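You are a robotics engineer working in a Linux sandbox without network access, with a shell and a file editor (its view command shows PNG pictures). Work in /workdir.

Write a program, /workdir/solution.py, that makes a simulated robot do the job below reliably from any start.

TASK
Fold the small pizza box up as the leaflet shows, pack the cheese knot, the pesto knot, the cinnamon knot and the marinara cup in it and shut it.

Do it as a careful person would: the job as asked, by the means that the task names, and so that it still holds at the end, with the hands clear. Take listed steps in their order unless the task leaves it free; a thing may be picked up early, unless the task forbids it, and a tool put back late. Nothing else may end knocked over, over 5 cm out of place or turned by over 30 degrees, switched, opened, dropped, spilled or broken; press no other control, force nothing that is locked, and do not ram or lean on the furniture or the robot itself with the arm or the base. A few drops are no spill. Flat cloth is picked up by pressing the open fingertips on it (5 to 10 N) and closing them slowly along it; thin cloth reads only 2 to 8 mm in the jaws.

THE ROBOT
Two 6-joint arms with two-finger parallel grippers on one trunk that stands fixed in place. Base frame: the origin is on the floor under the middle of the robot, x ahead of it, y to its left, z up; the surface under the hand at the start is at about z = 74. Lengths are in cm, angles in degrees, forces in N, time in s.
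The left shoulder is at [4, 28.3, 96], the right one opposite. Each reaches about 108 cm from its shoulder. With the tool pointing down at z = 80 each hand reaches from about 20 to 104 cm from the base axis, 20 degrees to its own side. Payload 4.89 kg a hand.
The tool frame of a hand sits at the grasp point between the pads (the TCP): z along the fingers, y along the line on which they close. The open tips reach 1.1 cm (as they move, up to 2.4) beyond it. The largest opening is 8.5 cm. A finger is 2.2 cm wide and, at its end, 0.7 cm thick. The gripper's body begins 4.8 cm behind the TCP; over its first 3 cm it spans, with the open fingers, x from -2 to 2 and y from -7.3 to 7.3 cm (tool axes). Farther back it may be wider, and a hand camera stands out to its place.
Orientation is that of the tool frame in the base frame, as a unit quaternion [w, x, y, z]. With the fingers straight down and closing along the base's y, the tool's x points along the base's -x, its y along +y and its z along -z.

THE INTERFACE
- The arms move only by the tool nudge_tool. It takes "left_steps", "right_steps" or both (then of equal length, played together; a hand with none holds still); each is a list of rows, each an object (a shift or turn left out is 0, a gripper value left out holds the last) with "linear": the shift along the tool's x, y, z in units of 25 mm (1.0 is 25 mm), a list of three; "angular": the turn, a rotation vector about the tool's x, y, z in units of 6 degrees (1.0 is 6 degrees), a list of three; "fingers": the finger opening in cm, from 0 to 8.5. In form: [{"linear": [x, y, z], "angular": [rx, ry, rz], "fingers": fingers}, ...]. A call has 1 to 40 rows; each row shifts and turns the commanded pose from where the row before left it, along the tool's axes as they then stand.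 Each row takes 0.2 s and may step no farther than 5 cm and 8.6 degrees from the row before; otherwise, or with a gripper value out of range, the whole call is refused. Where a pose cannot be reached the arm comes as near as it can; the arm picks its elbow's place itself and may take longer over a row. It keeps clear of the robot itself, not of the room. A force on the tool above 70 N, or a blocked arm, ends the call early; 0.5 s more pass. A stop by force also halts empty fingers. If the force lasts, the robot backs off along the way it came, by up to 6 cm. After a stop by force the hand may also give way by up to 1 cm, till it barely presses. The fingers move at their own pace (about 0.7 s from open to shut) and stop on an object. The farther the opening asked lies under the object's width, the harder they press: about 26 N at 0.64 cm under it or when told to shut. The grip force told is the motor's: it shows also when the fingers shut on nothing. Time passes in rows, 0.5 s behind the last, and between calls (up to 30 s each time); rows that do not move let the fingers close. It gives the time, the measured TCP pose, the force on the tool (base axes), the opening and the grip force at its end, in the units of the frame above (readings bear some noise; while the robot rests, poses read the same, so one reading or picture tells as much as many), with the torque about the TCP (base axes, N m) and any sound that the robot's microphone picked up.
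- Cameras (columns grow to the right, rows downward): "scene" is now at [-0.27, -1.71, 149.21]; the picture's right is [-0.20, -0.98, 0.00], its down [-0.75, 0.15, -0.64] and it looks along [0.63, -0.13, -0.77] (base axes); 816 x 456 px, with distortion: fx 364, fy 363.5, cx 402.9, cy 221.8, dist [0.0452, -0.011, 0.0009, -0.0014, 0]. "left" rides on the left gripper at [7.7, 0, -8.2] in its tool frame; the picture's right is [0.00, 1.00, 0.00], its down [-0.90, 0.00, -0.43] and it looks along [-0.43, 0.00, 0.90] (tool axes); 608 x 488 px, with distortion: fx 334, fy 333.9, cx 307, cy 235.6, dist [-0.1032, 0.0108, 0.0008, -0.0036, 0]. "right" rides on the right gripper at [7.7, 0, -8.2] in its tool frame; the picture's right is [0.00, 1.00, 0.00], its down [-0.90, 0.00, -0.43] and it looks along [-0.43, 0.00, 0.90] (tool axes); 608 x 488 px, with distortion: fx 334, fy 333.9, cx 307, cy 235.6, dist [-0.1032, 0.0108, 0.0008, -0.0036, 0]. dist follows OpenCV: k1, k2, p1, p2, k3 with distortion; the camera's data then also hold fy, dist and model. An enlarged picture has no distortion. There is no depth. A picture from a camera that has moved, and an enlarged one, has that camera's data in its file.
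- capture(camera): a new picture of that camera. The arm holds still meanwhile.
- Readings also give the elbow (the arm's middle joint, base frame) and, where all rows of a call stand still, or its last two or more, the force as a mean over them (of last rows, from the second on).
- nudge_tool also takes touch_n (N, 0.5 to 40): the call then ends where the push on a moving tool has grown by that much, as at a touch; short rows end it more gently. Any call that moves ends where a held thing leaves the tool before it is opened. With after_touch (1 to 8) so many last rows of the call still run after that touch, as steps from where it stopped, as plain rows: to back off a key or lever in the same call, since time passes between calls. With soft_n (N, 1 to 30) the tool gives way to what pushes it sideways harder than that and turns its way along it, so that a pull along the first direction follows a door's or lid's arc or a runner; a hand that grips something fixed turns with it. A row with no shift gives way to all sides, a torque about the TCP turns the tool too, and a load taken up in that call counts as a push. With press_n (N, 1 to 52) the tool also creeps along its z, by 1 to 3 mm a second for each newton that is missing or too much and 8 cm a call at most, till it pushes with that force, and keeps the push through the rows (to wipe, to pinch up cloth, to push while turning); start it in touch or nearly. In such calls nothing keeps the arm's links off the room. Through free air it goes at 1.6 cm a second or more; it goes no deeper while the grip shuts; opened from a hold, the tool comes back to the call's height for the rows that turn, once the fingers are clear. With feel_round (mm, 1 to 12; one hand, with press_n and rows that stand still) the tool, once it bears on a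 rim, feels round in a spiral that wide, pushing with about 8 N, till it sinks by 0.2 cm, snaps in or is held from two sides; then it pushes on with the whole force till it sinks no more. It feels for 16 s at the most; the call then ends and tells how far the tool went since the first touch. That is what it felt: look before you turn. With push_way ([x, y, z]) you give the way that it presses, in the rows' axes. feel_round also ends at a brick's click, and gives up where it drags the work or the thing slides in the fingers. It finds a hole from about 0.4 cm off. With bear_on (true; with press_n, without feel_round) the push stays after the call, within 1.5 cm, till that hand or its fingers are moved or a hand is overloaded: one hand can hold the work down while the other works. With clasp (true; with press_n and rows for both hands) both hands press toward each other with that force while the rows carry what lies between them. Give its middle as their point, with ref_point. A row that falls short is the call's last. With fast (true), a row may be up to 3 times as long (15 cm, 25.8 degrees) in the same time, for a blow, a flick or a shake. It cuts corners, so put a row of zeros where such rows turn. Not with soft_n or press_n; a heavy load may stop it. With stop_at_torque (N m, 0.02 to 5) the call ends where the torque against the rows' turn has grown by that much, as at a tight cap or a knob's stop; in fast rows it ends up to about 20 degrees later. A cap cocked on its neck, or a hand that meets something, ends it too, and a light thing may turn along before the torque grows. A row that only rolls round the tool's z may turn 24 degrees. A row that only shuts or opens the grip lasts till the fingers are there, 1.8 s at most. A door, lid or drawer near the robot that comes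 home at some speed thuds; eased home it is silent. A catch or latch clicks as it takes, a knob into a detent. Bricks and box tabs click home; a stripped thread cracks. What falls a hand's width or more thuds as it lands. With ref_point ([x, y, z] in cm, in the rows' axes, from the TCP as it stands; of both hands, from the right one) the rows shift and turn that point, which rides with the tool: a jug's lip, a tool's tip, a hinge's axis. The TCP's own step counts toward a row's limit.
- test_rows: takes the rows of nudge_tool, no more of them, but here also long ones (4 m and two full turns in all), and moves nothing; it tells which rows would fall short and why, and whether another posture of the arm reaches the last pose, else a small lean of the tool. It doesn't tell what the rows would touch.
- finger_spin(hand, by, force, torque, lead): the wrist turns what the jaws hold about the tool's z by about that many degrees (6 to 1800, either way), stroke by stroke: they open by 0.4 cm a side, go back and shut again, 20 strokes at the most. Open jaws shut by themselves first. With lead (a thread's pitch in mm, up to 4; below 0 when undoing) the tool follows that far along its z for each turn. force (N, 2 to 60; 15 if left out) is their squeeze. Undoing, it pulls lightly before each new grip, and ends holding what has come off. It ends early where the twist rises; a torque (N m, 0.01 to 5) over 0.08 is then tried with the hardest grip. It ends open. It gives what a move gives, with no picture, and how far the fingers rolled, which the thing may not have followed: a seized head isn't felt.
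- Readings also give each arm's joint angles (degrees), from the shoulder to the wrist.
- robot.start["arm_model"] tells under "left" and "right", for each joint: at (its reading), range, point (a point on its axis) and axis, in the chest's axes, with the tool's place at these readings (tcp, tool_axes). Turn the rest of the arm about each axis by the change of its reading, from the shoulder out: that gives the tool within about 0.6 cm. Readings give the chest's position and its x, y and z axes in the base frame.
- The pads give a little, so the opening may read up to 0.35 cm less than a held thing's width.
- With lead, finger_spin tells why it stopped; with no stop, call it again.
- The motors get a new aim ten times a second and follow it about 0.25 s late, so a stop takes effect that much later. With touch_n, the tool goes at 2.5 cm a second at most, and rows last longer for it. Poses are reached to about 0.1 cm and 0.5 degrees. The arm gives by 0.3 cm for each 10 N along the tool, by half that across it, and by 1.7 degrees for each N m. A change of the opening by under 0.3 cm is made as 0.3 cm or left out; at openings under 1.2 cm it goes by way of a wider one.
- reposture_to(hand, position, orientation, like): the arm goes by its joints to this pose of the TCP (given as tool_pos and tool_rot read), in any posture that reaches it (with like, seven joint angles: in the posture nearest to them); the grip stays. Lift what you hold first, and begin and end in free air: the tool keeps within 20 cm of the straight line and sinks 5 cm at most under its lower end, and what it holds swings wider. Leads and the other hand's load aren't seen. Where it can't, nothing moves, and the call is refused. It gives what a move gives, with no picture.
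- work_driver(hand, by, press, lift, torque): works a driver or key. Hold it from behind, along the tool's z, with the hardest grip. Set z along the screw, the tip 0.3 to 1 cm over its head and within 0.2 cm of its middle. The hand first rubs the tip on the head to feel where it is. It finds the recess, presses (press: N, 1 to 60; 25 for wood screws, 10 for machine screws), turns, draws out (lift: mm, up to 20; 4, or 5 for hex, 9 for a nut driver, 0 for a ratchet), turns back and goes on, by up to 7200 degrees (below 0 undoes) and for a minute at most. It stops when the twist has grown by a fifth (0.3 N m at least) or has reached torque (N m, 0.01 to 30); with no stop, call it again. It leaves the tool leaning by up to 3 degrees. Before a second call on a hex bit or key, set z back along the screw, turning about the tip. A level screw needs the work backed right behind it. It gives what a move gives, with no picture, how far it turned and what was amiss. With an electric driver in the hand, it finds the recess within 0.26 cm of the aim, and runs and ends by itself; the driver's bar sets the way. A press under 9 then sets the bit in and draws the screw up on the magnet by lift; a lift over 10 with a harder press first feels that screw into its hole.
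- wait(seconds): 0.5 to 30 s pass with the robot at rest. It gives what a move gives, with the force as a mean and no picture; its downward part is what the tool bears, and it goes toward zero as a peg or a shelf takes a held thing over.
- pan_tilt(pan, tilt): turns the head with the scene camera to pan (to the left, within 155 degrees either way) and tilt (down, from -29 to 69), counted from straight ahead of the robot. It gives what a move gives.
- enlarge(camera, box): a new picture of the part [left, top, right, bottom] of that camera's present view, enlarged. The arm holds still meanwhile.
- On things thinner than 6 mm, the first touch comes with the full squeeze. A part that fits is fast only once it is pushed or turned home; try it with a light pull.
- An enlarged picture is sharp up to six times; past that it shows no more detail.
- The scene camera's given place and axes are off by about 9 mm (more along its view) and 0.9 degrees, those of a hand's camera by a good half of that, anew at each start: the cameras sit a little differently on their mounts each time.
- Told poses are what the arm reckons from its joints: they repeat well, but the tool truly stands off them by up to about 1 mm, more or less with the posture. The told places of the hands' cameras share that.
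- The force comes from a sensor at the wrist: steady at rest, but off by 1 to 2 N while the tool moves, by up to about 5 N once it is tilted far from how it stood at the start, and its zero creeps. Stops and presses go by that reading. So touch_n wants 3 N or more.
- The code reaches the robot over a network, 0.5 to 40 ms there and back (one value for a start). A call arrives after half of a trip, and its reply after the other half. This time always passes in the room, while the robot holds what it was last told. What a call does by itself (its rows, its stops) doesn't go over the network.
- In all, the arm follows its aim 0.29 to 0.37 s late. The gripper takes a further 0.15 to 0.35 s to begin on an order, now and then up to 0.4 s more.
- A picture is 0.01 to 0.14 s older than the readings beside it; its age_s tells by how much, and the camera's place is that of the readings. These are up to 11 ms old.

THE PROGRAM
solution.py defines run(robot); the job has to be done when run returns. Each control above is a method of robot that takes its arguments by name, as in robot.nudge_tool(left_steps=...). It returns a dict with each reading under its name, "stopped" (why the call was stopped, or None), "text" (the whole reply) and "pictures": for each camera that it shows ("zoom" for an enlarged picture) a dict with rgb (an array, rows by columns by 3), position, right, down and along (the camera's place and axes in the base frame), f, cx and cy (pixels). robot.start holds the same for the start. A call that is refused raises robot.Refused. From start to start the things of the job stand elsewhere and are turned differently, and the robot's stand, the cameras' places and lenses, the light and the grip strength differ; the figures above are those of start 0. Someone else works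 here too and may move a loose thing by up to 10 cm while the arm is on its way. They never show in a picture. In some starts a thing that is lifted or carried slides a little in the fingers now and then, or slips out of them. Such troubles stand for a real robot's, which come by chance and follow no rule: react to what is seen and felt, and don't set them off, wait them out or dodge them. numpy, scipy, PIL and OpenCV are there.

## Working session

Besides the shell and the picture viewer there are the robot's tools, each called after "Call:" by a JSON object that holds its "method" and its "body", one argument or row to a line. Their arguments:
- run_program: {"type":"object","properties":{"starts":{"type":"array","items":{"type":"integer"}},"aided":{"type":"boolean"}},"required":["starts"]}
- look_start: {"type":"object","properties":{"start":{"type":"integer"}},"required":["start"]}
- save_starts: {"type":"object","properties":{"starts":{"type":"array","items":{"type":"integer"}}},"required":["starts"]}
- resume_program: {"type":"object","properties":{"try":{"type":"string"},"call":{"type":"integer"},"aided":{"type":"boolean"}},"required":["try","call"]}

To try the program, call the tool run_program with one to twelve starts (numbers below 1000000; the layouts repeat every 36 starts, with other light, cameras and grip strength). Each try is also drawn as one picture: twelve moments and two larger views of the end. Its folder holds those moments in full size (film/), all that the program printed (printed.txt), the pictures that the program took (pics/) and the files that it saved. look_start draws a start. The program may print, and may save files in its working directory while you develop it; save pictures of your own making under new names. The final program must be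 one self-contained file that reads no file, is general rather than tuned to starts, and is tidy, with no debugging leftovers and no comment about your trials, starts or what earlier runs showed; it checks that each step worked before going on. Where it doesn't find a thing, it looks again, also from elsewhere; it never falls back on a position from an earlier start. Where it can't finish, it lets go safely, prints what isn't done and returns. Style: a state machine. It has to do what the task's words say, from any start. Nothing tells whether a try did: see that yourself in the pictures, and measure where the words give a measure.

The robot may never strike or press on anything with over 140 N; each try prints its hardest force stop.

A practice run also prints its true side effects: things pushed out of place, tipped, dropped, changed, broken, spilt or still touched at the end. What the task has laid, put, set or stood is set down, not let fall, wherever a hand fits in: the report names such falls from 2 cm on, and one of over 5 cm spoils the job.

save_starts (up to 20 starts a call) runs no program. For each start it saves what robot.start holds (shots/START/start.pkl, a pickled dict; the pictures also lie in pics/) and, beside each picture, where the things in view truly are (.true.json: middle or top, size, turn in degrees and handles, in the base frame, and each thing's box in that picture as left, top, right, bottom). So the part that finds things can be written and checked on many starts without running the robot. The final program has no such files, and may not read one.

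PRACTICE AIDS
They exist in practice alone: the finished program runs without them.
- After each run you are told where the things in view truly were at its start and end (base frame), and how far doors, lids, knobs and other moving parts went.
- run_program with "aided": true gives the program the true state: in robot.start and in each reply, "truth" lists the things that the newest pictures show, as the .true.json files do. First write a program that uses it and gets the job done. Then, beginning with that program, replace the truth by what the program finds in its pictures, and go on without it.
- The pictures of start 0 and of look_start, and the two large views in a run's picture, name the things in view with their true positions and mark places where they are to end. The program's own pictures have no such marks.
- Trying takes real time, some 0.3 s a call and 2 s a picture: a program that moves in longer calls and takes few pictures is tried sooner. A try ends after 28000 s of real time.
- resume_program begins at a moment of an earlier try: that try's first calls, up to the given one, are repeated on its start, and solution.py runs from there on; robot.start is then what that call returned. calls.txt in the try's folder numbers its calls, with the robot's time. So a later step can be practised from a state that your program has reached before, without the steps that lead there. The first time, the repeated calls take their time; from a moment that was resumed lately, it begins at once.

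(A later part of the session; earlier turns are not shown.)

```bash
cd /workdir && cat src/g_job.py
```

```text
# ----------------------------------------------------------------------------------- the job

REST = {**dict.fromkeys(SIDES, 90), **dict.fromkeys(EARS + WINGS, 93), 'flap': 68}
LID = ('back wall', 'lid')
TABS = 2
GRIPS = dict(zip(THINGS, ((4.85, 0.08), (4.85, 0.08), (4.85, 0.03), (4.75, 0.3))))  # first opening, step


class Job(Sight):
    """The state machine: each state is a method that acts, checks and returns the next state."""
    TRIES, TROUBLES, STATES = 6, 16, 170

    def __init__(self, robot):
        super().__init__(robot)
        self.places, self.views, self.done, self.failures = {}, [], set(), defaultdict(list)
        self.groups, self.task = make_tasks(self.places), None
        self.skills = {**dict.fromkeys(SIDES + WINGS + ('flap',), self.fold_panel),
                       **dict.fromkeys(EARS, self.fold_ear), **dict.fromkeys(THINGS, self.pack),
                       'front wall': self.crease_front, 'inner wall': self.roll_front,
                       'lift': self.lift_lid, 'raise': self.raise_lid, 'shut': self.shut}

    def run(self):
        state, troubles = self.find_blank, 0
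        for _ in range(self.STATES):
            try:
                state = state()
            except (Trouble, self.robot.Refused) as trouble:
                print(f'{state.__name__.replace("_", " ")}: {trouble}')
                if state in self.skills.values():
                    self.failures[self.task.name] += [self.box.pose] * (1 + isinstance(trouble, Blocked))
                troubles += 1
                state = self.recover if troubles <= self.TROUBLES else None
            if state is None:
                break
        if self.pending():
            print('Not done:', ', '.join(task.name for group in self.pending() for task in group))
            with suppress(Trouble, self.robot.Refused):
                self.let_go()

    # ------------------------------------------------------------------------------- surveying

    def find_blank(self):
        """Look the table over for the flat blank, then set both cameras right by it."""
        self.room, self.box, self.views = Room(), Box(), []
        under = {hand: self.aim[hand].p * (1, 1, 0) + TABLE * UP for hand in HANDS}
        for ahead, aside in ((-8, 0), (25, 0), (-5, 35), (25, 35)):
            for hand in HANDS:
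                focus = under[hand] + (ahead, aside * ARMS[hand].side, 0)
                self.views += self.view_of(focus, 52, [180], [hand])
            box, score = search_box(self.views, Box()) if ahead > 0 and self.views else (None, 0)
            if score > 0.45:
                break
        else:
            raise Trouble('the blank is not to be seen')
        close = []
        for hand in HANDS:
            for y, turns in ((-3, (0, 30, -30)), (7, (90, 270, 60, 240)), (18, (180, 150, 210))):
                close += self.view_of(box.world([0, y, 0]), 42, box.pose[2] + A(turns), [hand])
        learn_colours(close, box)
        self.views += close
        self.box, share, _ = fit_box(self.views, box, slide=(3, 5), calibrate=True,
                                     reaches=(20, 14, 8, 5, 3, 3))
        if share < 0.7:
            raise Trouble('the blank does not show plainly')
        return self.find_tray

    def find_tray(self):
        """Look closer at whatever may be the knots and the cup, then chart the table."""
        found = [find_things(view) for view in self.views]
        hints = [knot[0] for knots, _ in found for knot in knots] + [cup for _, cups in found for cup in cups]
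        while hints:
            crowd = max(([hint for hint in hints if norm(hint - middle) < 13] for middle in hints), key=len)
            place = np.mean(crowd, 0)
            for view in self.views_round(place, 39):
                self.places.update(name_things(*find_things(view)) or {})
                if self.places:
                    self.room.chart(self.views + [view], self.box, tray_under(self.places))
                    return self.choose
            hints = [hint for hint in hints if norm(hint - place) > 13]
        raise Trouble('the knots and the cup are not to be seen')

    # -------------------------------------------------------------------------------- deciding

    def pending(self):
        """The groups of steps that are still to do."""
        groups = [[task for task in group if task.name not in self.done] for group in self.groups]
        return [group for group in groups if group]

    def margin(self, task, box):
        """How well a pose of the box suits a step; not at all where that step has failed twice."""
        failed = sum(box.is_near(pose, 5) for pose in self.failures[task.name])
        return -9 if failed > 1 else task.margin(self.room, box)

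    def choose(self):
        """Take up a next step that can be done where the box lies, or have the box moved."""
        if not self.pending() or max(map(len, self.failures.values()), default=0) > self.TRIES:
            return None
        self.places.update({name: self.box.world([*slot, 0])[:2] for name, slot in zip(THINGS, SLOTS)
                            if name in self.done})
        group = self.pending()[0]
        margins = [self.margin(task, self.box) for task in group]
        if max(margins) < 0.4:
            return self.slide_box
        self.task = group[np.argmax(margins)]
        return self.skills[self.task.name]

    def judge(self, worked):
        """Note how the present step came out."""
        if worked:
            self.done.add(self.task.name)
        else:
            self.failures[self.task.name].append(self.box.pose)
        return self.choose

    def let_go(self):
        """Open the fingers a little and lift both hands, the one that presses harder last."""
        self.settle(*HANDS)
        hands = sorted(HANDS, key=lambda hand: self.read(hand, 'force')[2])
        for hand in hands:
            if self.read(hand, 'opening') > 0.15 and self.tip(hand)[2] < 25:
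                self.stay(hand, min(8.5, self.read(hand, 'opening') + 2))
        for hand in hands * 2:
            try:
                self.rise(hand)
            except Trouble:
                with suppress(Trouble):
                    self.make_room(hand)

    def recover(self):
        self.let_go()
        if not self.places:
            return self.find_blank
        name = self.task.name if self.task else None
        self.inspect(FRONT if name in FRONT and not self.locked else (name,) if name in REST else
                     LID if name in ('lift', 'raise', 'shut') else ())
        return self.choose

    def slide_box(self):
        """Slide the box towards a pose where the next steps can be done, as far as one grip goes."""
        groups = self.pending()
        demands = [lambda box: max(self.margin(task, box) for task in groups[0])]
        demands += [partial(self.margin, task) for group in groups for task in group]
        pinching = max(self.box.folds[name] for name in SIDES) > 70
        path = Moves(self.room, self.box, pinching).best(self.box, demands)
        if path is None:
            raise Trouble('there is no place for the next step')
        before, fingers = self.box, 3 * pinching
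        for hand, p, R in plan_slides(self.room, self.box, path)[:6]:
            over = p - 10 * R[..., 2]
            sweep = ARMS[hand].balls(ARMS[hand].solve(np.r_[p, over], np.r_[R, R])[0], 3)
            with suppress(Blocked):
                self.travel({hand: Pose(over[0], R[0], fingers)}, sweep=sweep)
                break
        else:
            raise Trouble('no hand reaches the box')
        self.locate(hand)
        grip = Pose(self.box.world(before.local(p[0])), self.box.axes @ before.axes.T @ R[0])
        if pinching:
            self.feel_along(hand, [shifted(grip, -5 * grip.R[:, 2]), grip])
            self.stay(hand, 0)
            self.go(hand, list(map(Pose, p[1:], R[1:])), step=1.5, turn=3, rest=1)
        else:
            self.land(hand, grip)
            self.stay(hand, **self.pressing(hand, 11))
            self.go(hand, [shifted(self.aim[hand], each - p[0]) for each in p[1:]], step=1.2, rest=1,
                    **self.pressing(hand, 11))
        self.box = self.box.at(path[len(p) - 1])
        self.stay(hand, fingers)
        self.rise(hand)
        self.inspect()
        return self.choose

    # --------------------------------------------------------------------------------- folding

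    def take_stance(self, force, fingers=0):
        """Bring both hands over their places and have one of them hold the box down."""
        _, worker, way, hold = self.task.stance(self.room, self.box)
        self.travel({worker: self.at(*way[0], fingers), OTHER[worker]: self.at(*hold[1], 0)})
        self.locate(*HANDS)
        self.land(OTHER[worker], self.at(*hold[0]))
        self.stay(OTHER[worker], rest=6, bear_on=True, **self.pressing(OTHER[worker], force))
        return worker, way

    def stand_off(self, worker):
        self.rise(worker)
        self.rise(OTHER[worker])

    def peel(self, hand, R, crease, out, reach, force, lift, curl=()):
        """Lift a panel's edge off the table by friction, unless it stands up enough to give way."""
        def at(out_by, height):
            return self.at(crease + out * (out_by + 1.1) + UP * height, R)

        def resistance():
            return (self.read(hand, 'force') - unloaded) @ self.box.axes @ out

        self.feel_along(hand, [at(reach + 0.9, 9), at(reach + 0.9, 0.6)])
        self.stay(hand, rest=2)
        unloaded = self.read(hand, 'force')
        heights = np.cumsum(np.minimum(0.08 * 1.18 ** np.arange(40), 0.45))
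        heights = heights[heights < reach * sin(lift)]
        for wanted, low in ((force, 0.03), (1.1 * force, -0.02), (1.2 * force, -0.07)):
            self.settle(hand)
            self.go(hand, [at(reach + 0.5, low)], step=0.4)
            push = wanted / 24
            for _ in range(5):
                self.go(hand, [at(reach - push, low)], step=0.15, rest=2)
                if resistance() > 0.93 * wanted:
                    break
                push += min((wanted - resistance()) / 18, 0.6)
            else:
                if resistance() < 6:
                    return
                raise Trouble('the box gives way')
            shift = (self.tip(hand) - crease) @ out - 1.1 - reach
            self.box, push = self.box.at(self.box.pose + self.box.axes @ out * shift), push + shift
            self.go(hand, list(map(at, np.sqrt(reach ** 2 - heights ** 2) - push, heights)), step=1)
            lifted = resistance() > 2.5
            if lifted and curl:
                self.go(hand, [at(*curl)], step=0.3, rest=3)
            self.go(hand, [at(reach + 0.8, self.tip(hand)[2]), at(reach + 0.8, 0.2)], step=1.5)
            if lifted:
                return
        raise Trouble('the edge slips off the fingers')

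    def overfold(self):
        """How far to bend the present panel so that it springs back to where it should rest."""
        name = self.task.name
        short = REST[name] - self.box.folds[name] if self.box.folds[name] > 40 else 0
        return OVERFOLD[name] + np.clip(short / 0.62, 0, 6)

    def judge_fold(self, focus):
        name = self.task.name
        self.box = self.box.folded({name: REST[name]})
        self.inspect((name,), focus)
        return self.judge(self.box.folds[name] > REST[name] - 8 - 3 * len(self.failures[name]))

    def fold_panel(self):
        """Fold up a side, a wing or the flap, past upright so that it stays standing."""
        name, top = self.task.name, self.overfold()
        panel, reach = BLANK[name], width(name)
        hand, way = self.take_stance(44)
        R, out, along = way[0][1], heading(panel.out), heading(panel.out + 90)
        crease = panel.hinge * (1, 1, 0)
        if self.box.folds[name] < 30:
            self.peel(hand, R, crease, out, reach, 26, 38)
        else:
            self.feel_along(hand, [self.at(way[1][0] + UP, R)])
        shift = (way[-1][0] - crease) @ along
        edge = crease + out * reach + along * shift
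        approach = [edge + out * by + UP * height for by, height in ((2, 0.5), (1.8, 0.12), (0.4, 0.12))]
        self.go(hand, [self.at(tip, R) for tip in approach], step=1)
        path = [self.at(tip, R) for tip in over_path(name, top, shift)]
        self.go(hand, path, step=1, rest=20)
        self.go(hand, path[:-14:-3] + [shifted(path[-13], self.box.axes @ (2 * out + UP))], step=1.5)
        self.stand_off(hand)
        self.judge_fold((0, 0) if name in SIDES else (0, 22))
        if self.box.folds[name] > 60:
            self.box = self.box.folded({ear: -32 for ear in EARS if BLANK[ear].parent == name})
        return self.choose

    def fold_ear(self):
        """Sweep an ear round its crease, past square so that it stays turned in."""
        name, top = self.task.name, self.overfold()
        hand, ((_, R), *_) = self.take_stance(20)
        path = [self.at(tip, R) for tip in ear_path(name, R, top)]
        self.feel_along(hand, [shifted(path[0], 6 * UP), path[0]])
        self.go(hand, path, step=2, rest=14)
        self.go(hand, path[:6:-2], step=2)
        self.go(hand, [self.at(tip, R) for tip in side_push(name, R)[:3]], step=1.2, rest=3)
        self.go(hand, [self.at(side_push(name, R)[3], R)])
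        self.stand_off(hand)
        return self.judge_fold((0, 0))

    def crease_front(self):
        """Push the front wall upright and bend its inner wall over; both spring part of the way back."""
        hand, ((_, R), *_, (_, last)) = self.take_stance(35)
        if self.box.corners('inner wall')[:, 2].max() > TABLE + 1.3:
            self.feel_along(hand, [self.at((0, -22, 9), R), self.at((0, -22, 0.5), R)])
        else:
            self.peel(hand, R, A([0, -9.65, 0]), -Y, 10.5, 13, 20, curl=(7.7, 4.5))
        path = [self.at(*pose) for pose in front_path(R, angle_between(R, last))]
        self.go(hand, path, step=1.3, rest=8)
        self.go(hand, [self.at(tip, last) for tip in ((0, -7, 6), (0, -12, 7), (0, -16, 10))], step=1.2)
        self.stand_off(hand)
        self.box = self.box.folded(CREASED)
        self.inspect(FRONT, (0, 4))
        creased = self.box.folds['wall top'] + self.box.folds['inner wall'] > 45
        if creased and self.box.folds['front wall'] > 35:
            self.box = self.box.folded(CREASED)
        return self.judge(creased)

    def roll_over(self, hand, R):
        """Stand the front wall up with one finger, then pinch its inner wall down behind the ears."""
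        def astride(y, z, opening, tilt=0):
            return self.at((0, y, z) - rot(X, tilt)[:, 1] * opening / 2, rot(X, tilt) @ R, opening)

        self.feel_along(hand, [astride(-18, 9, 4.5, 20), astride(-18, 3.8, 4.5, 20)])
        standing_up = ((-13.5, 3.8), (-10.5, 5.3), (-9, 5.7), (-5.8, 5.5))
        self.go(hand, [astride(y, z, 4.5, 20) for y, z in standing_up], step=0.6)
        self.go(hand, [astride(-5.9, 4.6, 5.2)], turn=3)
        self.go(hand, [astride(-5.9, 4.3, 5.2)], step=0.5)
        for y, z, opening in ((-5.9, 4.0, 4.2), (-6.2, 3.0, 3.7), (-7.0, 2.6, 2.9)):
            self.go(hand, [astride(y, z, opening)], rest=2)
        for lean, y, z in ((8, -7.0, 2.3), (16, -6.9, 1.8), (24, -6.9, 1.3), (30, -7.0, 1.05)):
            tip, tilt, opening = wall_pinch(lean, y, z)
            self.go(hand, [self.at(tip, tilt @ R, opening)], turn=3, rest=2)
        for y in (-7.7, -8.4, -9.3):
            tip, tilt, opening = wall_pinch(30, y, 1.05)
            self.go(hand, [self.at(tip, tilt @ R, opening - 0.7)], rest=4)
        self.stay(hand, 5)
        self.go(hand, [self.at((0, -9.15, 6.5), R)], step=1)
        self.box = self.box.folded(dict.fromkeys(FRONT, 90))

    def roll_front(self):
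        """Roll the front wall over the ears, press till its tabs click and gauge its thickness."""
        hand, way = self.take_stance(20, fingers=4.5)
        R = way[-2][1]
        if self.box.folds['front wall'] < 80:
            self.roll_over(hand, R)
        self.go(hand, [self.at((0, -9.15, HOVER), R)])
        self.stay(hand, 0)
        self.settle(hand)
        for y in (-9.0, -8.6, -9.4):
            self.feel_along(hand, [self.at((0, y, 6.5), R)])
            self.go(hand, [self.at((0, y, 4.1), R)], step=0.5, rest=2)
            self.go(hand, [self.at((0, -9.2, 6.5), R)])
            if self.clicks >= TABS:
                break
        self.stay(hand, 3)
        self.feel_along(hand, [self.at((0, -9.2, 3), R)])
        self.stay(hand, 0, rest=4)
        thickness = self.read(hand, 'opening')
        self.stay(hand, 3)
        self.stand_off(hand)
        locked = 0.6 < thickness < 1.4 and (self.clicks >= TABS or self.failures['inner wall'])
        if locked:
            self.box, self.locked = self.box.folded(WALLED), tuple(WALLED)
        elif self.failures['inner wall']:
            self.done.remove('front wall')
        self.inspect(() if locked else FRONT, (0, 0))
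        return self.judge(locked)

    def swing(self):
        """How far the lid's edge stands up from the table, as an angle about the back wall's foot."""
        _, y, z = lid_point(*(self.box.folds[name] for name in LID))
        return azimuth((y - 9.65, z))

    def lift_lid(self):
        """Lift the lid by its flap so that its creases give and it stays off the table."""
        hand, way = self.take_stance(20, fingers=4.5)
        yaw, (tip, R) = azimuth(way[0][1][:, 0]), way[1]
        self.feel_along(hand, [self.at(tip + (0, 0.7, 6), R), self.at(tip + (0, 0.7, 0), R)])
        self.go(hand, [self.at(tip, R, 0)], rest=4)
        path = [self.at(*flap_grip(swing, yaw)) for swing in range(5, 70, 5)]
        self.go(hand, path, rest=3)
        self.go(hand, path[:3:-1])
        self.stay(hand, 4)
        self.go(hand, [shifted(path[4], -5 * path[4].R[:, 2])])
        self.box = self.box.folded({'back wall': 15, 'lid': 5})
        self.stand_off(hand)
        self.inspect(LID, (0, 16))
        return self.judge(self.swing() > 6)

    def swing_up(self, hand):
        """Get a fingertip under the lid's edge and swing the lid upright."""
        self.feel_along(hand, [self.at(BEHIND_LID + 14 * UP, down(90)), self.at(BEHIND_LID, down(90))])
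        swings = (9, 14, 20, 26, 32, 40, 50, 60, 70, 80, 90)
        self.go(hand, [self.at(lid_arc(swing), down(90)) for swing in swings], step=1.5)

    def raise_lid(self):
        """Stand the back wall up against the ears; the lid then leans back, open."""
        hand, _ = self.take_stance(20)
        self.swing_up(hand)
        self.go(hand, [self.at(tip, BACK_PUSH) for tip in TO_BACK_WALL], step=1.5, rest=5)
        self.go(hand, [self.at(tip, BACK_PUSH) for tip in FROM_BACK_WALL], step=2)
        self.box = self.box.folded({'back wall': 30, 'lid': 5})
        self.stand_off(hand)
        self.inspect(LID, (0, 12))
        return self.judge(self.swing() > 12)

    def shut(self):
        """Swing the lid over, tuck its flap in behind the front wall and press it home."""
        hand, _ = self.take_stance(10)
        tucker = OTHER[hand]

        def push(*swings):
            return [self.at(*lid_push(swing)) for swing in swings]

        def tuck(y, z):
            return self.at(A([0, y, z]) + 1.1 * TUCK[:, 0], TUCK)

        self.swing_up(hand)
        self.go(hand, push(100, 110, 120, 128), step=1)
        self.go(tucker, [tuck(-8.6, 7.5), tuck(-12.3, 8)], rest=1)
        self.settle(tucker)
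        self.go(hand, push(135, 140, 145, 150, 155, 160, 164), step=1)
        self.go(tucker, [tuck(-7.6, 8)], step=0.7, rest=1)
        self.go_together({hand: push(166, 168, 170, 172),
                          tucker: [tuck(-7.6 - 0.15 * k, 8 - 0.38 * k) for k in (1, 2, 3, 4)]})
        self.go(tucker, [tuck(-11, 7), tuck(-16, 14)])
        self.go(hand, push(180, 185), step=0.4, rest=4, touch_n=25)
        self.go(hand, push(165), step=0.5)
        self.box = self.box.folded({'back wall': 90, 'lid': 90, 'flap': 90})
        self.rise(hand, 20)
        self.rise(tucker, 20)
        self.inspect(LID, (0, 0))
        return self.judge(self.box.folds['back wall'] > 80 and self.box.folds['lid'] > 84)

    # --------------------------------------------------------------------------------- packing

    def spot(self, view):
        """Note where a view shows the things to be; tells if the one to pack is among them."""
        knots, cups = find_things(view)
        sought, knots = self.task.name, [middle for middle, _ in knots]
        names, middles = (THINGS[:3], knots) if sought in THINGS[:3] else (THINGS[3:], cups)
        if middles:
            gaps = norm(A([self.places[name] for name in names])[:, None] - A(middles))
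            for row, column in zip(*linear_sum_assignment(np.minimum(gaps, 30) ** 2)):
                if names[row] == sought and gaps[row, column] < 25:
                    self.places[sought] = middles[column]
                    return True
        return False

    def seek(self):
        """Look for the thing to pack round its last place."""
        if not any(map(self.spot, self.views_round(self.places[self.task.name], 32))):
            raise Trouble(f'the {self.task.name} is not to be seen')

    def floor_under(self, place):
        """The height of what a thing stands on: the box's base, the tray or the table."""
        point = A([*place, TABLE])
        return CARD if abs(self.box.local(point)).max() < 9 else 0.4 * (self.room.lookup(point)[2] < -1)

    def close_softly(self, hand):
        """Narrow the fingers bit by bit, each time from wider open, until they just hold."""
        first, step = GRIPS[self.task.name]
        for opening in np.arange(first, 3.8, -step):
            self.go(hand, [self.aim[hand]._replace(fingers=fingers) for fingers in (5.45, opening)], rest=3)
            forces = [self.read(hand, 'grasp_force')]
            while forces[0] > 0.3 and len(forces) < 3:
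                self.stay(hand, rest=1)
                forces.append(self.read(hand, 'grasp_force'))
            if np.mean(forces) > 0.8:
                return
        raise Trouble('there is nothing between the fingers')

    def carries(self, hand):
        """Whether the thing is still between the fingers, by their force or else by a look."""
        if self.read(hand, 'grasp_force') > 0.4:
            return True
        view, pose = self.picture(hand), self.pose(hand)
        points = pose.p + A([(x, y, 0.8) for x in (0, 1) for y in (-1, 0, 1)]) @ pose.R.T
        return doughy(view.read(view.colour, view.project(points))[:, :2] - view.camera.table).mean() > 0.5

    def carry(self, hand, path):
        """Take the held thing along a path and lower it at the end; tells if it stayed in the fingers."""
        for first in [0, *range(1, len(path) - 1, 8)]:
            leg = path[first:min(first + 8, len(path) - 1)] if first else path[:1]
            self.go(hand, leg, step=2, rest=2)
            if not self.carries(hand):
                self.places[self.task.name] = leg[len(leg) // 2].p[:2]
                return False
        slips = self.slips
        if self.go(hand, [shifted(path[-1], 1.5 * UP)], step=1, touch_n=6) and self.tip(hand)[2] > 3:
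            raise Trouble('the thing meets something on its way down')
        held = self.slips == slips
        self.go(hand, path[-1:], step=0.4, rest=1, touch_n=5)
        self.places[self.task.name] = path[-1].p[:2]
        return held

    def pack(self):
        """Take the next thing gently, carry it low into the box and set it down in its slot."""
        name, slot = self.task.name, self.task.slot
        _, hand, first, then, lean = self.task.reach(self.room, self.box)

        def grips(feet, back=0):
            yaws = np.linspace(first, then, len(feet))
            return [Pose(*gripping(foot, yaw, lean, back)) for foot, yaw in zip(feet, yaws)]

        expected, target = self.places[name], self.box.world([*slot, CARD + 0.05])
        line = grips(np.linspace([*expected, TABLE + 6], target, 6)) + grips([target + HOVER * UP] * 2)[1:]
        sweep = ARMS[hand].balls(A([ARMS[hand].solve(p, R)[0] for p, R, _ in line]), 7)
        over = grips([A([*expected, TABLE])], 10.3)[0]._replace(fingers=7)
        self.travel({hand: over}, sweep=sweep)
        if not self.spot(self.picture(hand)):
            self.seek()
            self.travel({hand: over}, sweep=sweep)
        place = self.places[name]
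        if norm(place - expected) > 1.5:
            return self.choose
        grip, = grips([A([*place, TABLE + self.floor_under(place)])])
        self.feel_along(hand, [shifted(grip, -7 * grip.R[:, 2]), grip])
        self.close_softly(hand)
        path = grips([*carry_path(self.box, place, target[:2]), target])
        try:
            set_down = self.carry(hand, path)
        except Trouble:
            set_down, reached = False, norm(A([pose.p for pose in path[:-1]]) - self.pose(hand).p).argmin()
            self.carry(hand, path[reached::-1] + [grip])
        self.stay(hand, self.read(hand, 'opening') + 1.3)
        self.rise(hand)
        if not any(map(self.spot, self.inspect(focus=(0, 0)))):
            self.seek()
        return self.judge(set_down and norm(self.box.local(A([*self.places[name], TABLE]))[:2] - slot) < 1.5)


def run(robot):
    Job(robot).run()
```

```bash
cd /workdir && cat dev/mock.py dev/mk.py dev/ends.py; cat src/a_base.py
```

```text
exec(open('/workdir/dev/ld.py').read())
class Refused(Exception): pass
class Robot:
    Refused=Refused
    def __init__(s,st):
        s.p={h:A(st[h+'_tool_pos'],float) for h in HANDS}; s.R={h:down(180) for h in HANDS}; s.op={h:8.5 for h in HANDS}; s.t=0; s.n=0; s.F={h:np.zeros(3) for h in HANDS}; s.gf=0; s.mingap=9; s.start=s.reply()
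    def reply(s,stop=None):
        r={'stopped':stop,'text':''}
        for h in HANDS: r.update({h+'_tool_pos':s.p[h],h+'_tool_rot':np.roll(Rotation.from_matrix(s.R[h]).as_quat(),1),h+'_opening':s.op[h],h+'_force':s.F[h],h+'_grasp_force':3})
        return r
    def nudge_tool(s,**k):
        s.n+=1; n=0
        for h in HANDS:
            rows=k.get(h+'_steps',[]); assert len(rows)<=40; n=max(n,len(rows)); p0=s.p[h]
            for r in rows:
                d=A(r['linear'])*2.5; w=A(r['angular'])*6; assert norm(d)<=5 and norm(w)<=8.6,(d,w)
                s.p[h]=s.p[h]+s.R[h]@d; s.R[h]=s.R[h]@Rotation.from_rotvec(w,degrees=True).as_matrix(); s.op[h]=r.get('fingers',s.op[h]); assert 0<=s.op[h]<=8.5
                q,sl=ARMS[h].solve(s.p[h],s.R[h]); o=OTHER[h]
                g=ball_gap(ARMS[h].balls(q,s.op[h]),ARMS[o].balls(ARMS[o].solve(s.p[o],s.R[o])[0],s.op[o]))
                if sl<0 or g<0: print('   BAD',s.job.task and s.job.task.name,h,'slack %.1f gap %.1f'%(sl,g),s.job.tip(h),[f.name for f in __import__('traceback').extract_stack()][-7:-1])
            if rows and k.get('touch_n')==4: s.p[h]=s.p[h]+1.2*UP; s.t+=2; return s.reply('changed by')
            if rows and s.job.task and s.job.task.name in BLANK:
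                nm=s.job.task.name; s.F[h]=s.job.box.axes@heading(BLANK[nm].out if nm in BLANK else -90)*(13 if nm=='front wall' else 26)*(s.job.tip(h)[2]<6 and norm(s.p[h]-p0)>.2 and not k.get("touch_n"))
            if rows and s.op[h]==0 and s.job.task and s.job.task.name=='inner wall' and s.job.tip(h)[2]==3: s.op[h]=1
        s.t+=.5+.2*n*(2.5 if 'touch_n' in k else 1)
        return s.reply()
def inspect(self,names=(),focus=(0,7)):
    v=self.view_of(self.box.world([*focus,0]),38,self.box.pose[2]+A((0,180,30,210,-30,150,60,240,-60,120)))
    if not v: print('   no view')
    return v
def spot(self,view): return True
Sight.picture=lambda s,h:1; Sight.locate=lambda s,*h:None; Sight.inspect=inspect; Job.spot=spot
_c=Job.choose
def choose(self):
    t0=time.time(); n=_c(self)
    if n: self.log.append(f"{'SLIDE' if n.__name__=='slide_box' else ''.join(w[0] for w in self.task.name.split())}@{self.robot.t:.0f}")
    return n
Job.choose=choose
_ts=Job.take_stance
def take_stance(self,*a,**k):
    w,way=_ts(self,*a,**k); m=self.task.stance(self.room,self.box).margin
    if any(tip[2]<0.5 and norm((self.box.world(tip)-ARMS[w].base)[:2])<35 for tip,R in way): self.log.append('CRAMP')
    if m<0.7: self.log.append('m%.1f'%m)
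    return w,way
Job.take_stance=take_stance
def judge(self,w): self.done.add(self.task.name); self.locked=(); self.box=self.box.folded(WALLED) if self.task.name=='inner wall' else self.box; return self.choose
Job.judge=judge
_t=Motion.travel
def travel(self,goals,**k):
    try: return _t(self,goals,**k)
    except Trouble:
        pickle.dump((goals,k,self.reading,self.box.pose,self.box.folds,self.room.maps),open('/tmp/fail.pkl','wb')); print('   no way',self.task and self.task.name,list(k)); raise
Motion.travel=travel
def rooms(pat):
    for d in sorted(glob.glob('/workdir/runs/%s*'%pat)):
        if os.path.exists(d+'/room.pkl'): yield d,pickle.load(open(d+'/room.pkl','rb'))[:3]
        elif glob.glob(d+'/state*.pkl'):
            s=pickle.load(open(min(glob.glob(d+'/state*.pkl'),key=lambda p:int(p.split('state')[1][:-4])),'rb')); yield d,(s['maps'].astype(np.float32)/4,s['box'][0],s['places'])
def one(item):
    path,(maps,pose,things)=item; st=start(0)
    for h in HANDS: st[h+'_tool_pos'][2]=115
    R=Robot(st); J=R.job=Job(R); J.room.maps=maps; J.box=Box(pose); J.places.update(things); J.find_blank=J.choose; J.log=[]; t0=time.time()
    J.run(); print(path[14:],*J.log,'calls',R.n,'cpu %.0f'%(time.time()-t0),flush=True)
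import multiprocessing as mp
with mp.Pool(int(os.environ.get('J',os.cpu_count()))) as P: P.map(one,[r for p in sys.argv[1:] for r in rooms(p)],1)
#!/usr/bin/env python3
# usage: mk.py [final] [o=1] [stop=name] [resume=runs/040_start0/state123.pkl]
import sys,glob,base64,zlib,py_compile
a=dict(x.split('=',1) if '=' in x else (x,1) for x in sys.argv[1:])
s=''.join(open(f).read() for f in sorted(glob.glob('/workdir/src/[a-y]_*.py')))
if 'final' not in a:
    r=base64.b64encode(zlib.compress(open(a['resume'],'rb').read(),9)).decode() if 'resume' in a else ''
    s+=f"\n\nOVERRIDE={a.get('o',0)}\nSTOP={a.get('stop')!r}\nRESUME={r!r}\n"+open('/workdir/dev/z_dev.py').read()+(open(a['extra']).read() if 'extra' in a else '')
open('/workdir/solution.py','w').write(s); py_compile.compile('/workdir/solution.py',doraise=True); print('ok',len(s))
from PIL import Image, ImageDraw
import glob,os,sys
W,H=304,244
ds=sorted(glob.glob(f'runs/{sys.argv[1]}_*'))
sheet=Image.new('RGB',(W*6,H*((len(ds)+2)//3)))
for k,d in enumerate(ds):
    ps=sorted(glob.glob(d+'/pics/*.png'))
    for j,p in enumerate((ps[-4],ps[-1])):
        im=Image.open(p).convert('RGB').resize((W,H),Image.LANCZOS)
        ImageDraw.Draw(im).text((4,4),d[-8:],fill=(255,255,0))
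        sheet.paste(im,((k%3*2+j)*W,k//3*H))
sheet.save(f'dev/ends_{sys.argv[1]}.png')
"""Fold a small pizza box, pack three knots and a sauce cup into it and shut it.

Lengths are in cm, angles in degrees, forces in N. The box frame has its origin on the table
under the middle of the box's base, x towards its right side, y towards its lid and z up.
"""
import heapq
import re
from collections import defaultdict, namedtuple
from contextlib import suppress
from functools import lru_cache, partial
from itertools import groupby, product

import cv2
import numpy as np
from scipy import ndimage, sparse
from scipy.optimize import linear_sum_assignment
from scipy.sparse.csgraph import dijkstra
from scipy.spatial.transform import Rotation

A = np.array
X, Y, UP = np.eye(3)
TABLE = 74.0
HANDS = ('left', 'right')
OTHER = {'left': 'right', 'right': 'left'}


class Trouble(Exception):
    """A step did not work out as it should."""


class Blocked(Trouble):
    """There is no free way for the arms; nothing has moved."""


# ---------------------------------------------------------------------------------- geometry

def sin(degrees):
    return np.sin(np.radians(degrees))


def cos(degrees):
    return np.cos(np.radians(degrees))


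def dot(a, b):
    return (a * b).sum(-1)


def norm(v):
    return np.linalg.norm(v, axis=-1)


def unit(v):
    return v / (norm(v)[..., None] + 1e-12)


def wrap(degrees):
    return (degrees + 180) % 360 - 180


def heading(degrees):
    return A([cos(degrees), sin(degrees), 0.0])


def azimuth(v):
    return np.degrees(np.arctan2(v[1], v[0]))


def rot(axis, degrees):
    x, y, z = axis
    cross = A([[0, -z, y], [z, 0, -x], [-y, x, 0]])
    return np.eye(3) + sin(degrees) * cross + (1 - cos(degrees)) * cross @ cross


def angle_between(R0, R1):
    return np.degrees(np.arccos(np.clip((np.trace(R0.T @ R1) - 1) / 2, -1, 1)))


def down(yaw, lean=0, toward=0):
    """Tool pointing down with its x along `yaw`, its body leaning to the azimuth `toward`."""
    return rot(heading(toward + 90), lean) @ rot(UP, yaw) @ np.diag([1.0, -1, -1])


# --------------------------------------------------------------------------------- the blank

CARD = 0.3
Panel = namedtuple('Panel', 'parent hinge out outline')


def cut_blank():
    """The panels as they lie flat: parent, a point on the crease, outward azimuth, outline."""
    def band(y0, half0, y1, half1):
        return [(-half0, y0), (half0, y0), (half1, y1), (-half1, y1)]

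    panels = {
        'base': (None, (0, 0), 0, band(-9.65, 9.15, 9.65, 9.15)),
        'front wall': ('base', (0, -9.65), -90, band(-9.65, 9.15, -14.7, 9.15)),
        'wall top': ('front wall', (0, -14.7), -90, band(-14.7, 8.8, -15.45, 8.8)),
        'inner wall': ('wall top', (0, -15.45), -90, band(-15.45, 8.8, -20.15, 8.6)),
        'back wall': ('base', (0, 9.65), 90, band(9.65, 9.0, 14.75, 9.0)),
        'lid': ('back wall', (0, 14.75), 90, band(14.75, 8.65, 33.1, 8.65)),
        'flap': ('lid', (0, 33.1), 90, band(33.1, 8.2, 37.35, 7.05)),
    }
    side = A([(9.15, -9.35), (14.25, -9.35), (14.25, 9.35), (9.15, 9.35)])
    ear = A([(9.35, 9.35), (14.05, 9.35), (14.05, 13.15), (13.1, 15.18), (9.35, 15.18)])
    wing = A([(8.65, 15.3), (10.3, 16.2), (12, 18.2), (13, 20.2), (13, 30.85), (8.65, 32.4)])
    for hand, sx in (('right', 1), ('left', -1)):
        panels[f'{hand} side'] = ('base', (9.15 * sx, 0), 90 - 90 * sx, side * (sx, 1))
        panels[f'{hand} wing'] = ('lid', (8.65 * sx, 25.5), 90 - 90 * sx, wing * (sx, 1))
        for end, sy in (('front', -1), ('back', 1)):
            panels[f'{hand} {end} ear'] = (f'{hand} side', (11.7 * sx, 9.35 * sy), 90 * sy,
                                           ear * (sx, sy))
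    blank = {}
    for name, (parent, hinge, out, outline) in panels.items():
        outline = A(outline, float)
        if cv2.contourArea(outline.astype(np.float32), oriented=True) < 0:
            outline = outline[::-1]
        blank[name] = Panel(parent, A([*hinge, CARD / 2]), out,
                            np.c_[outline, np.full(len(outline), CARD / 2)])
    return blank


BLANK = cut_blank()


class Box:
    """Where the box lies and how far each of its panels is folded."""

    def __init__(self, pose=(0, 0, 0), folds=()):
        self.pose = A(pose, float)
        self.folds = {**dict.fromkeys(BLANK, 0.0), **dict(folds)}
        self.origin = A([pose[0], pose[1], TABLE])
        self.axes = rot(UP, pose[2])
        self.frames = {}
        for name, panel in BLANK.items():
            R, t = self.frames[panel.parent] if panel.parent else (self.axes, self.origin)
            bend = rot(heading(panel.out - 90), self.folds[name])
            self.frames[name] = R @ bend, t + R @ (panel.hinge - bend @ panel.hinge)

    def at(self, pose):
        return Box(pose, self.folds)

    def folded(self, folds):
        return Box(self.pose, {**self.folds, **folds})

    def is_near(self, pose, within):
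        return norm(np.r_[(self.pose - pose)[:2], wrap(self.pose[2] - pose[2]) * 0.3]) < within

    def world(self, points):
        return self.origin + A(points, float) @ self.axes.T

    def local(self, points):
        return (points - self.origin) @ self.axes

    def corners(self, name):
        R, t = self.frames[name]
        return BLANK[name].outline @ R.T + t

    def distance(self, points):
        """From points to the nearest panel that stands off the table."""
        nearest = np.full(points.shape[:-1], 99.0)
        for name, (R, t) in self.frames.items():
            if self.corners(name)[:, 2].max() > TABLE + 1:
                outline, flat = BLANK[name].outline, (points - t) @ R
                gap = norm(flat - np.clip(flat, outline.min(0), outline.max(0))) - CARD / 2
                nearest = np.minimum(nearest, gap)
        return nearest

    def outline(self):
        """Points along the edges of all panels, in the box frame."""
        rings = [self.corners(name) for name in BLANK]
        return self.local(np.concatenate([ring + (np.roll(ring, 1, 0) - ring) * k / 4
                                          for ring in rings for k in range(4)]))

    def pierced(self, eye, points):
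        """For each panel, at what share of the way from the eye to each point the ray meets it."""
        shares = []
        for name, (R, t) in self.frames.items():
            outline = BLANK[name].outline
            start, ray = (eye - t) @ R, (points - eye) @ R
            share = (CARD / 2 - start[2]) / np.where(abs(ray[:, 2]) < 1e-6, 1e-6, ray[:, 2])
            outward = np.cross(np.roll(outline, -1, 0) - outline, UP)
            inside = ((start + ray * share[:, None]) @ outward.T < dot(outline, outward)).all(1)
            shares.append(np.where(inside & (share > 0), share, np.inf))
        return A(shares)
```

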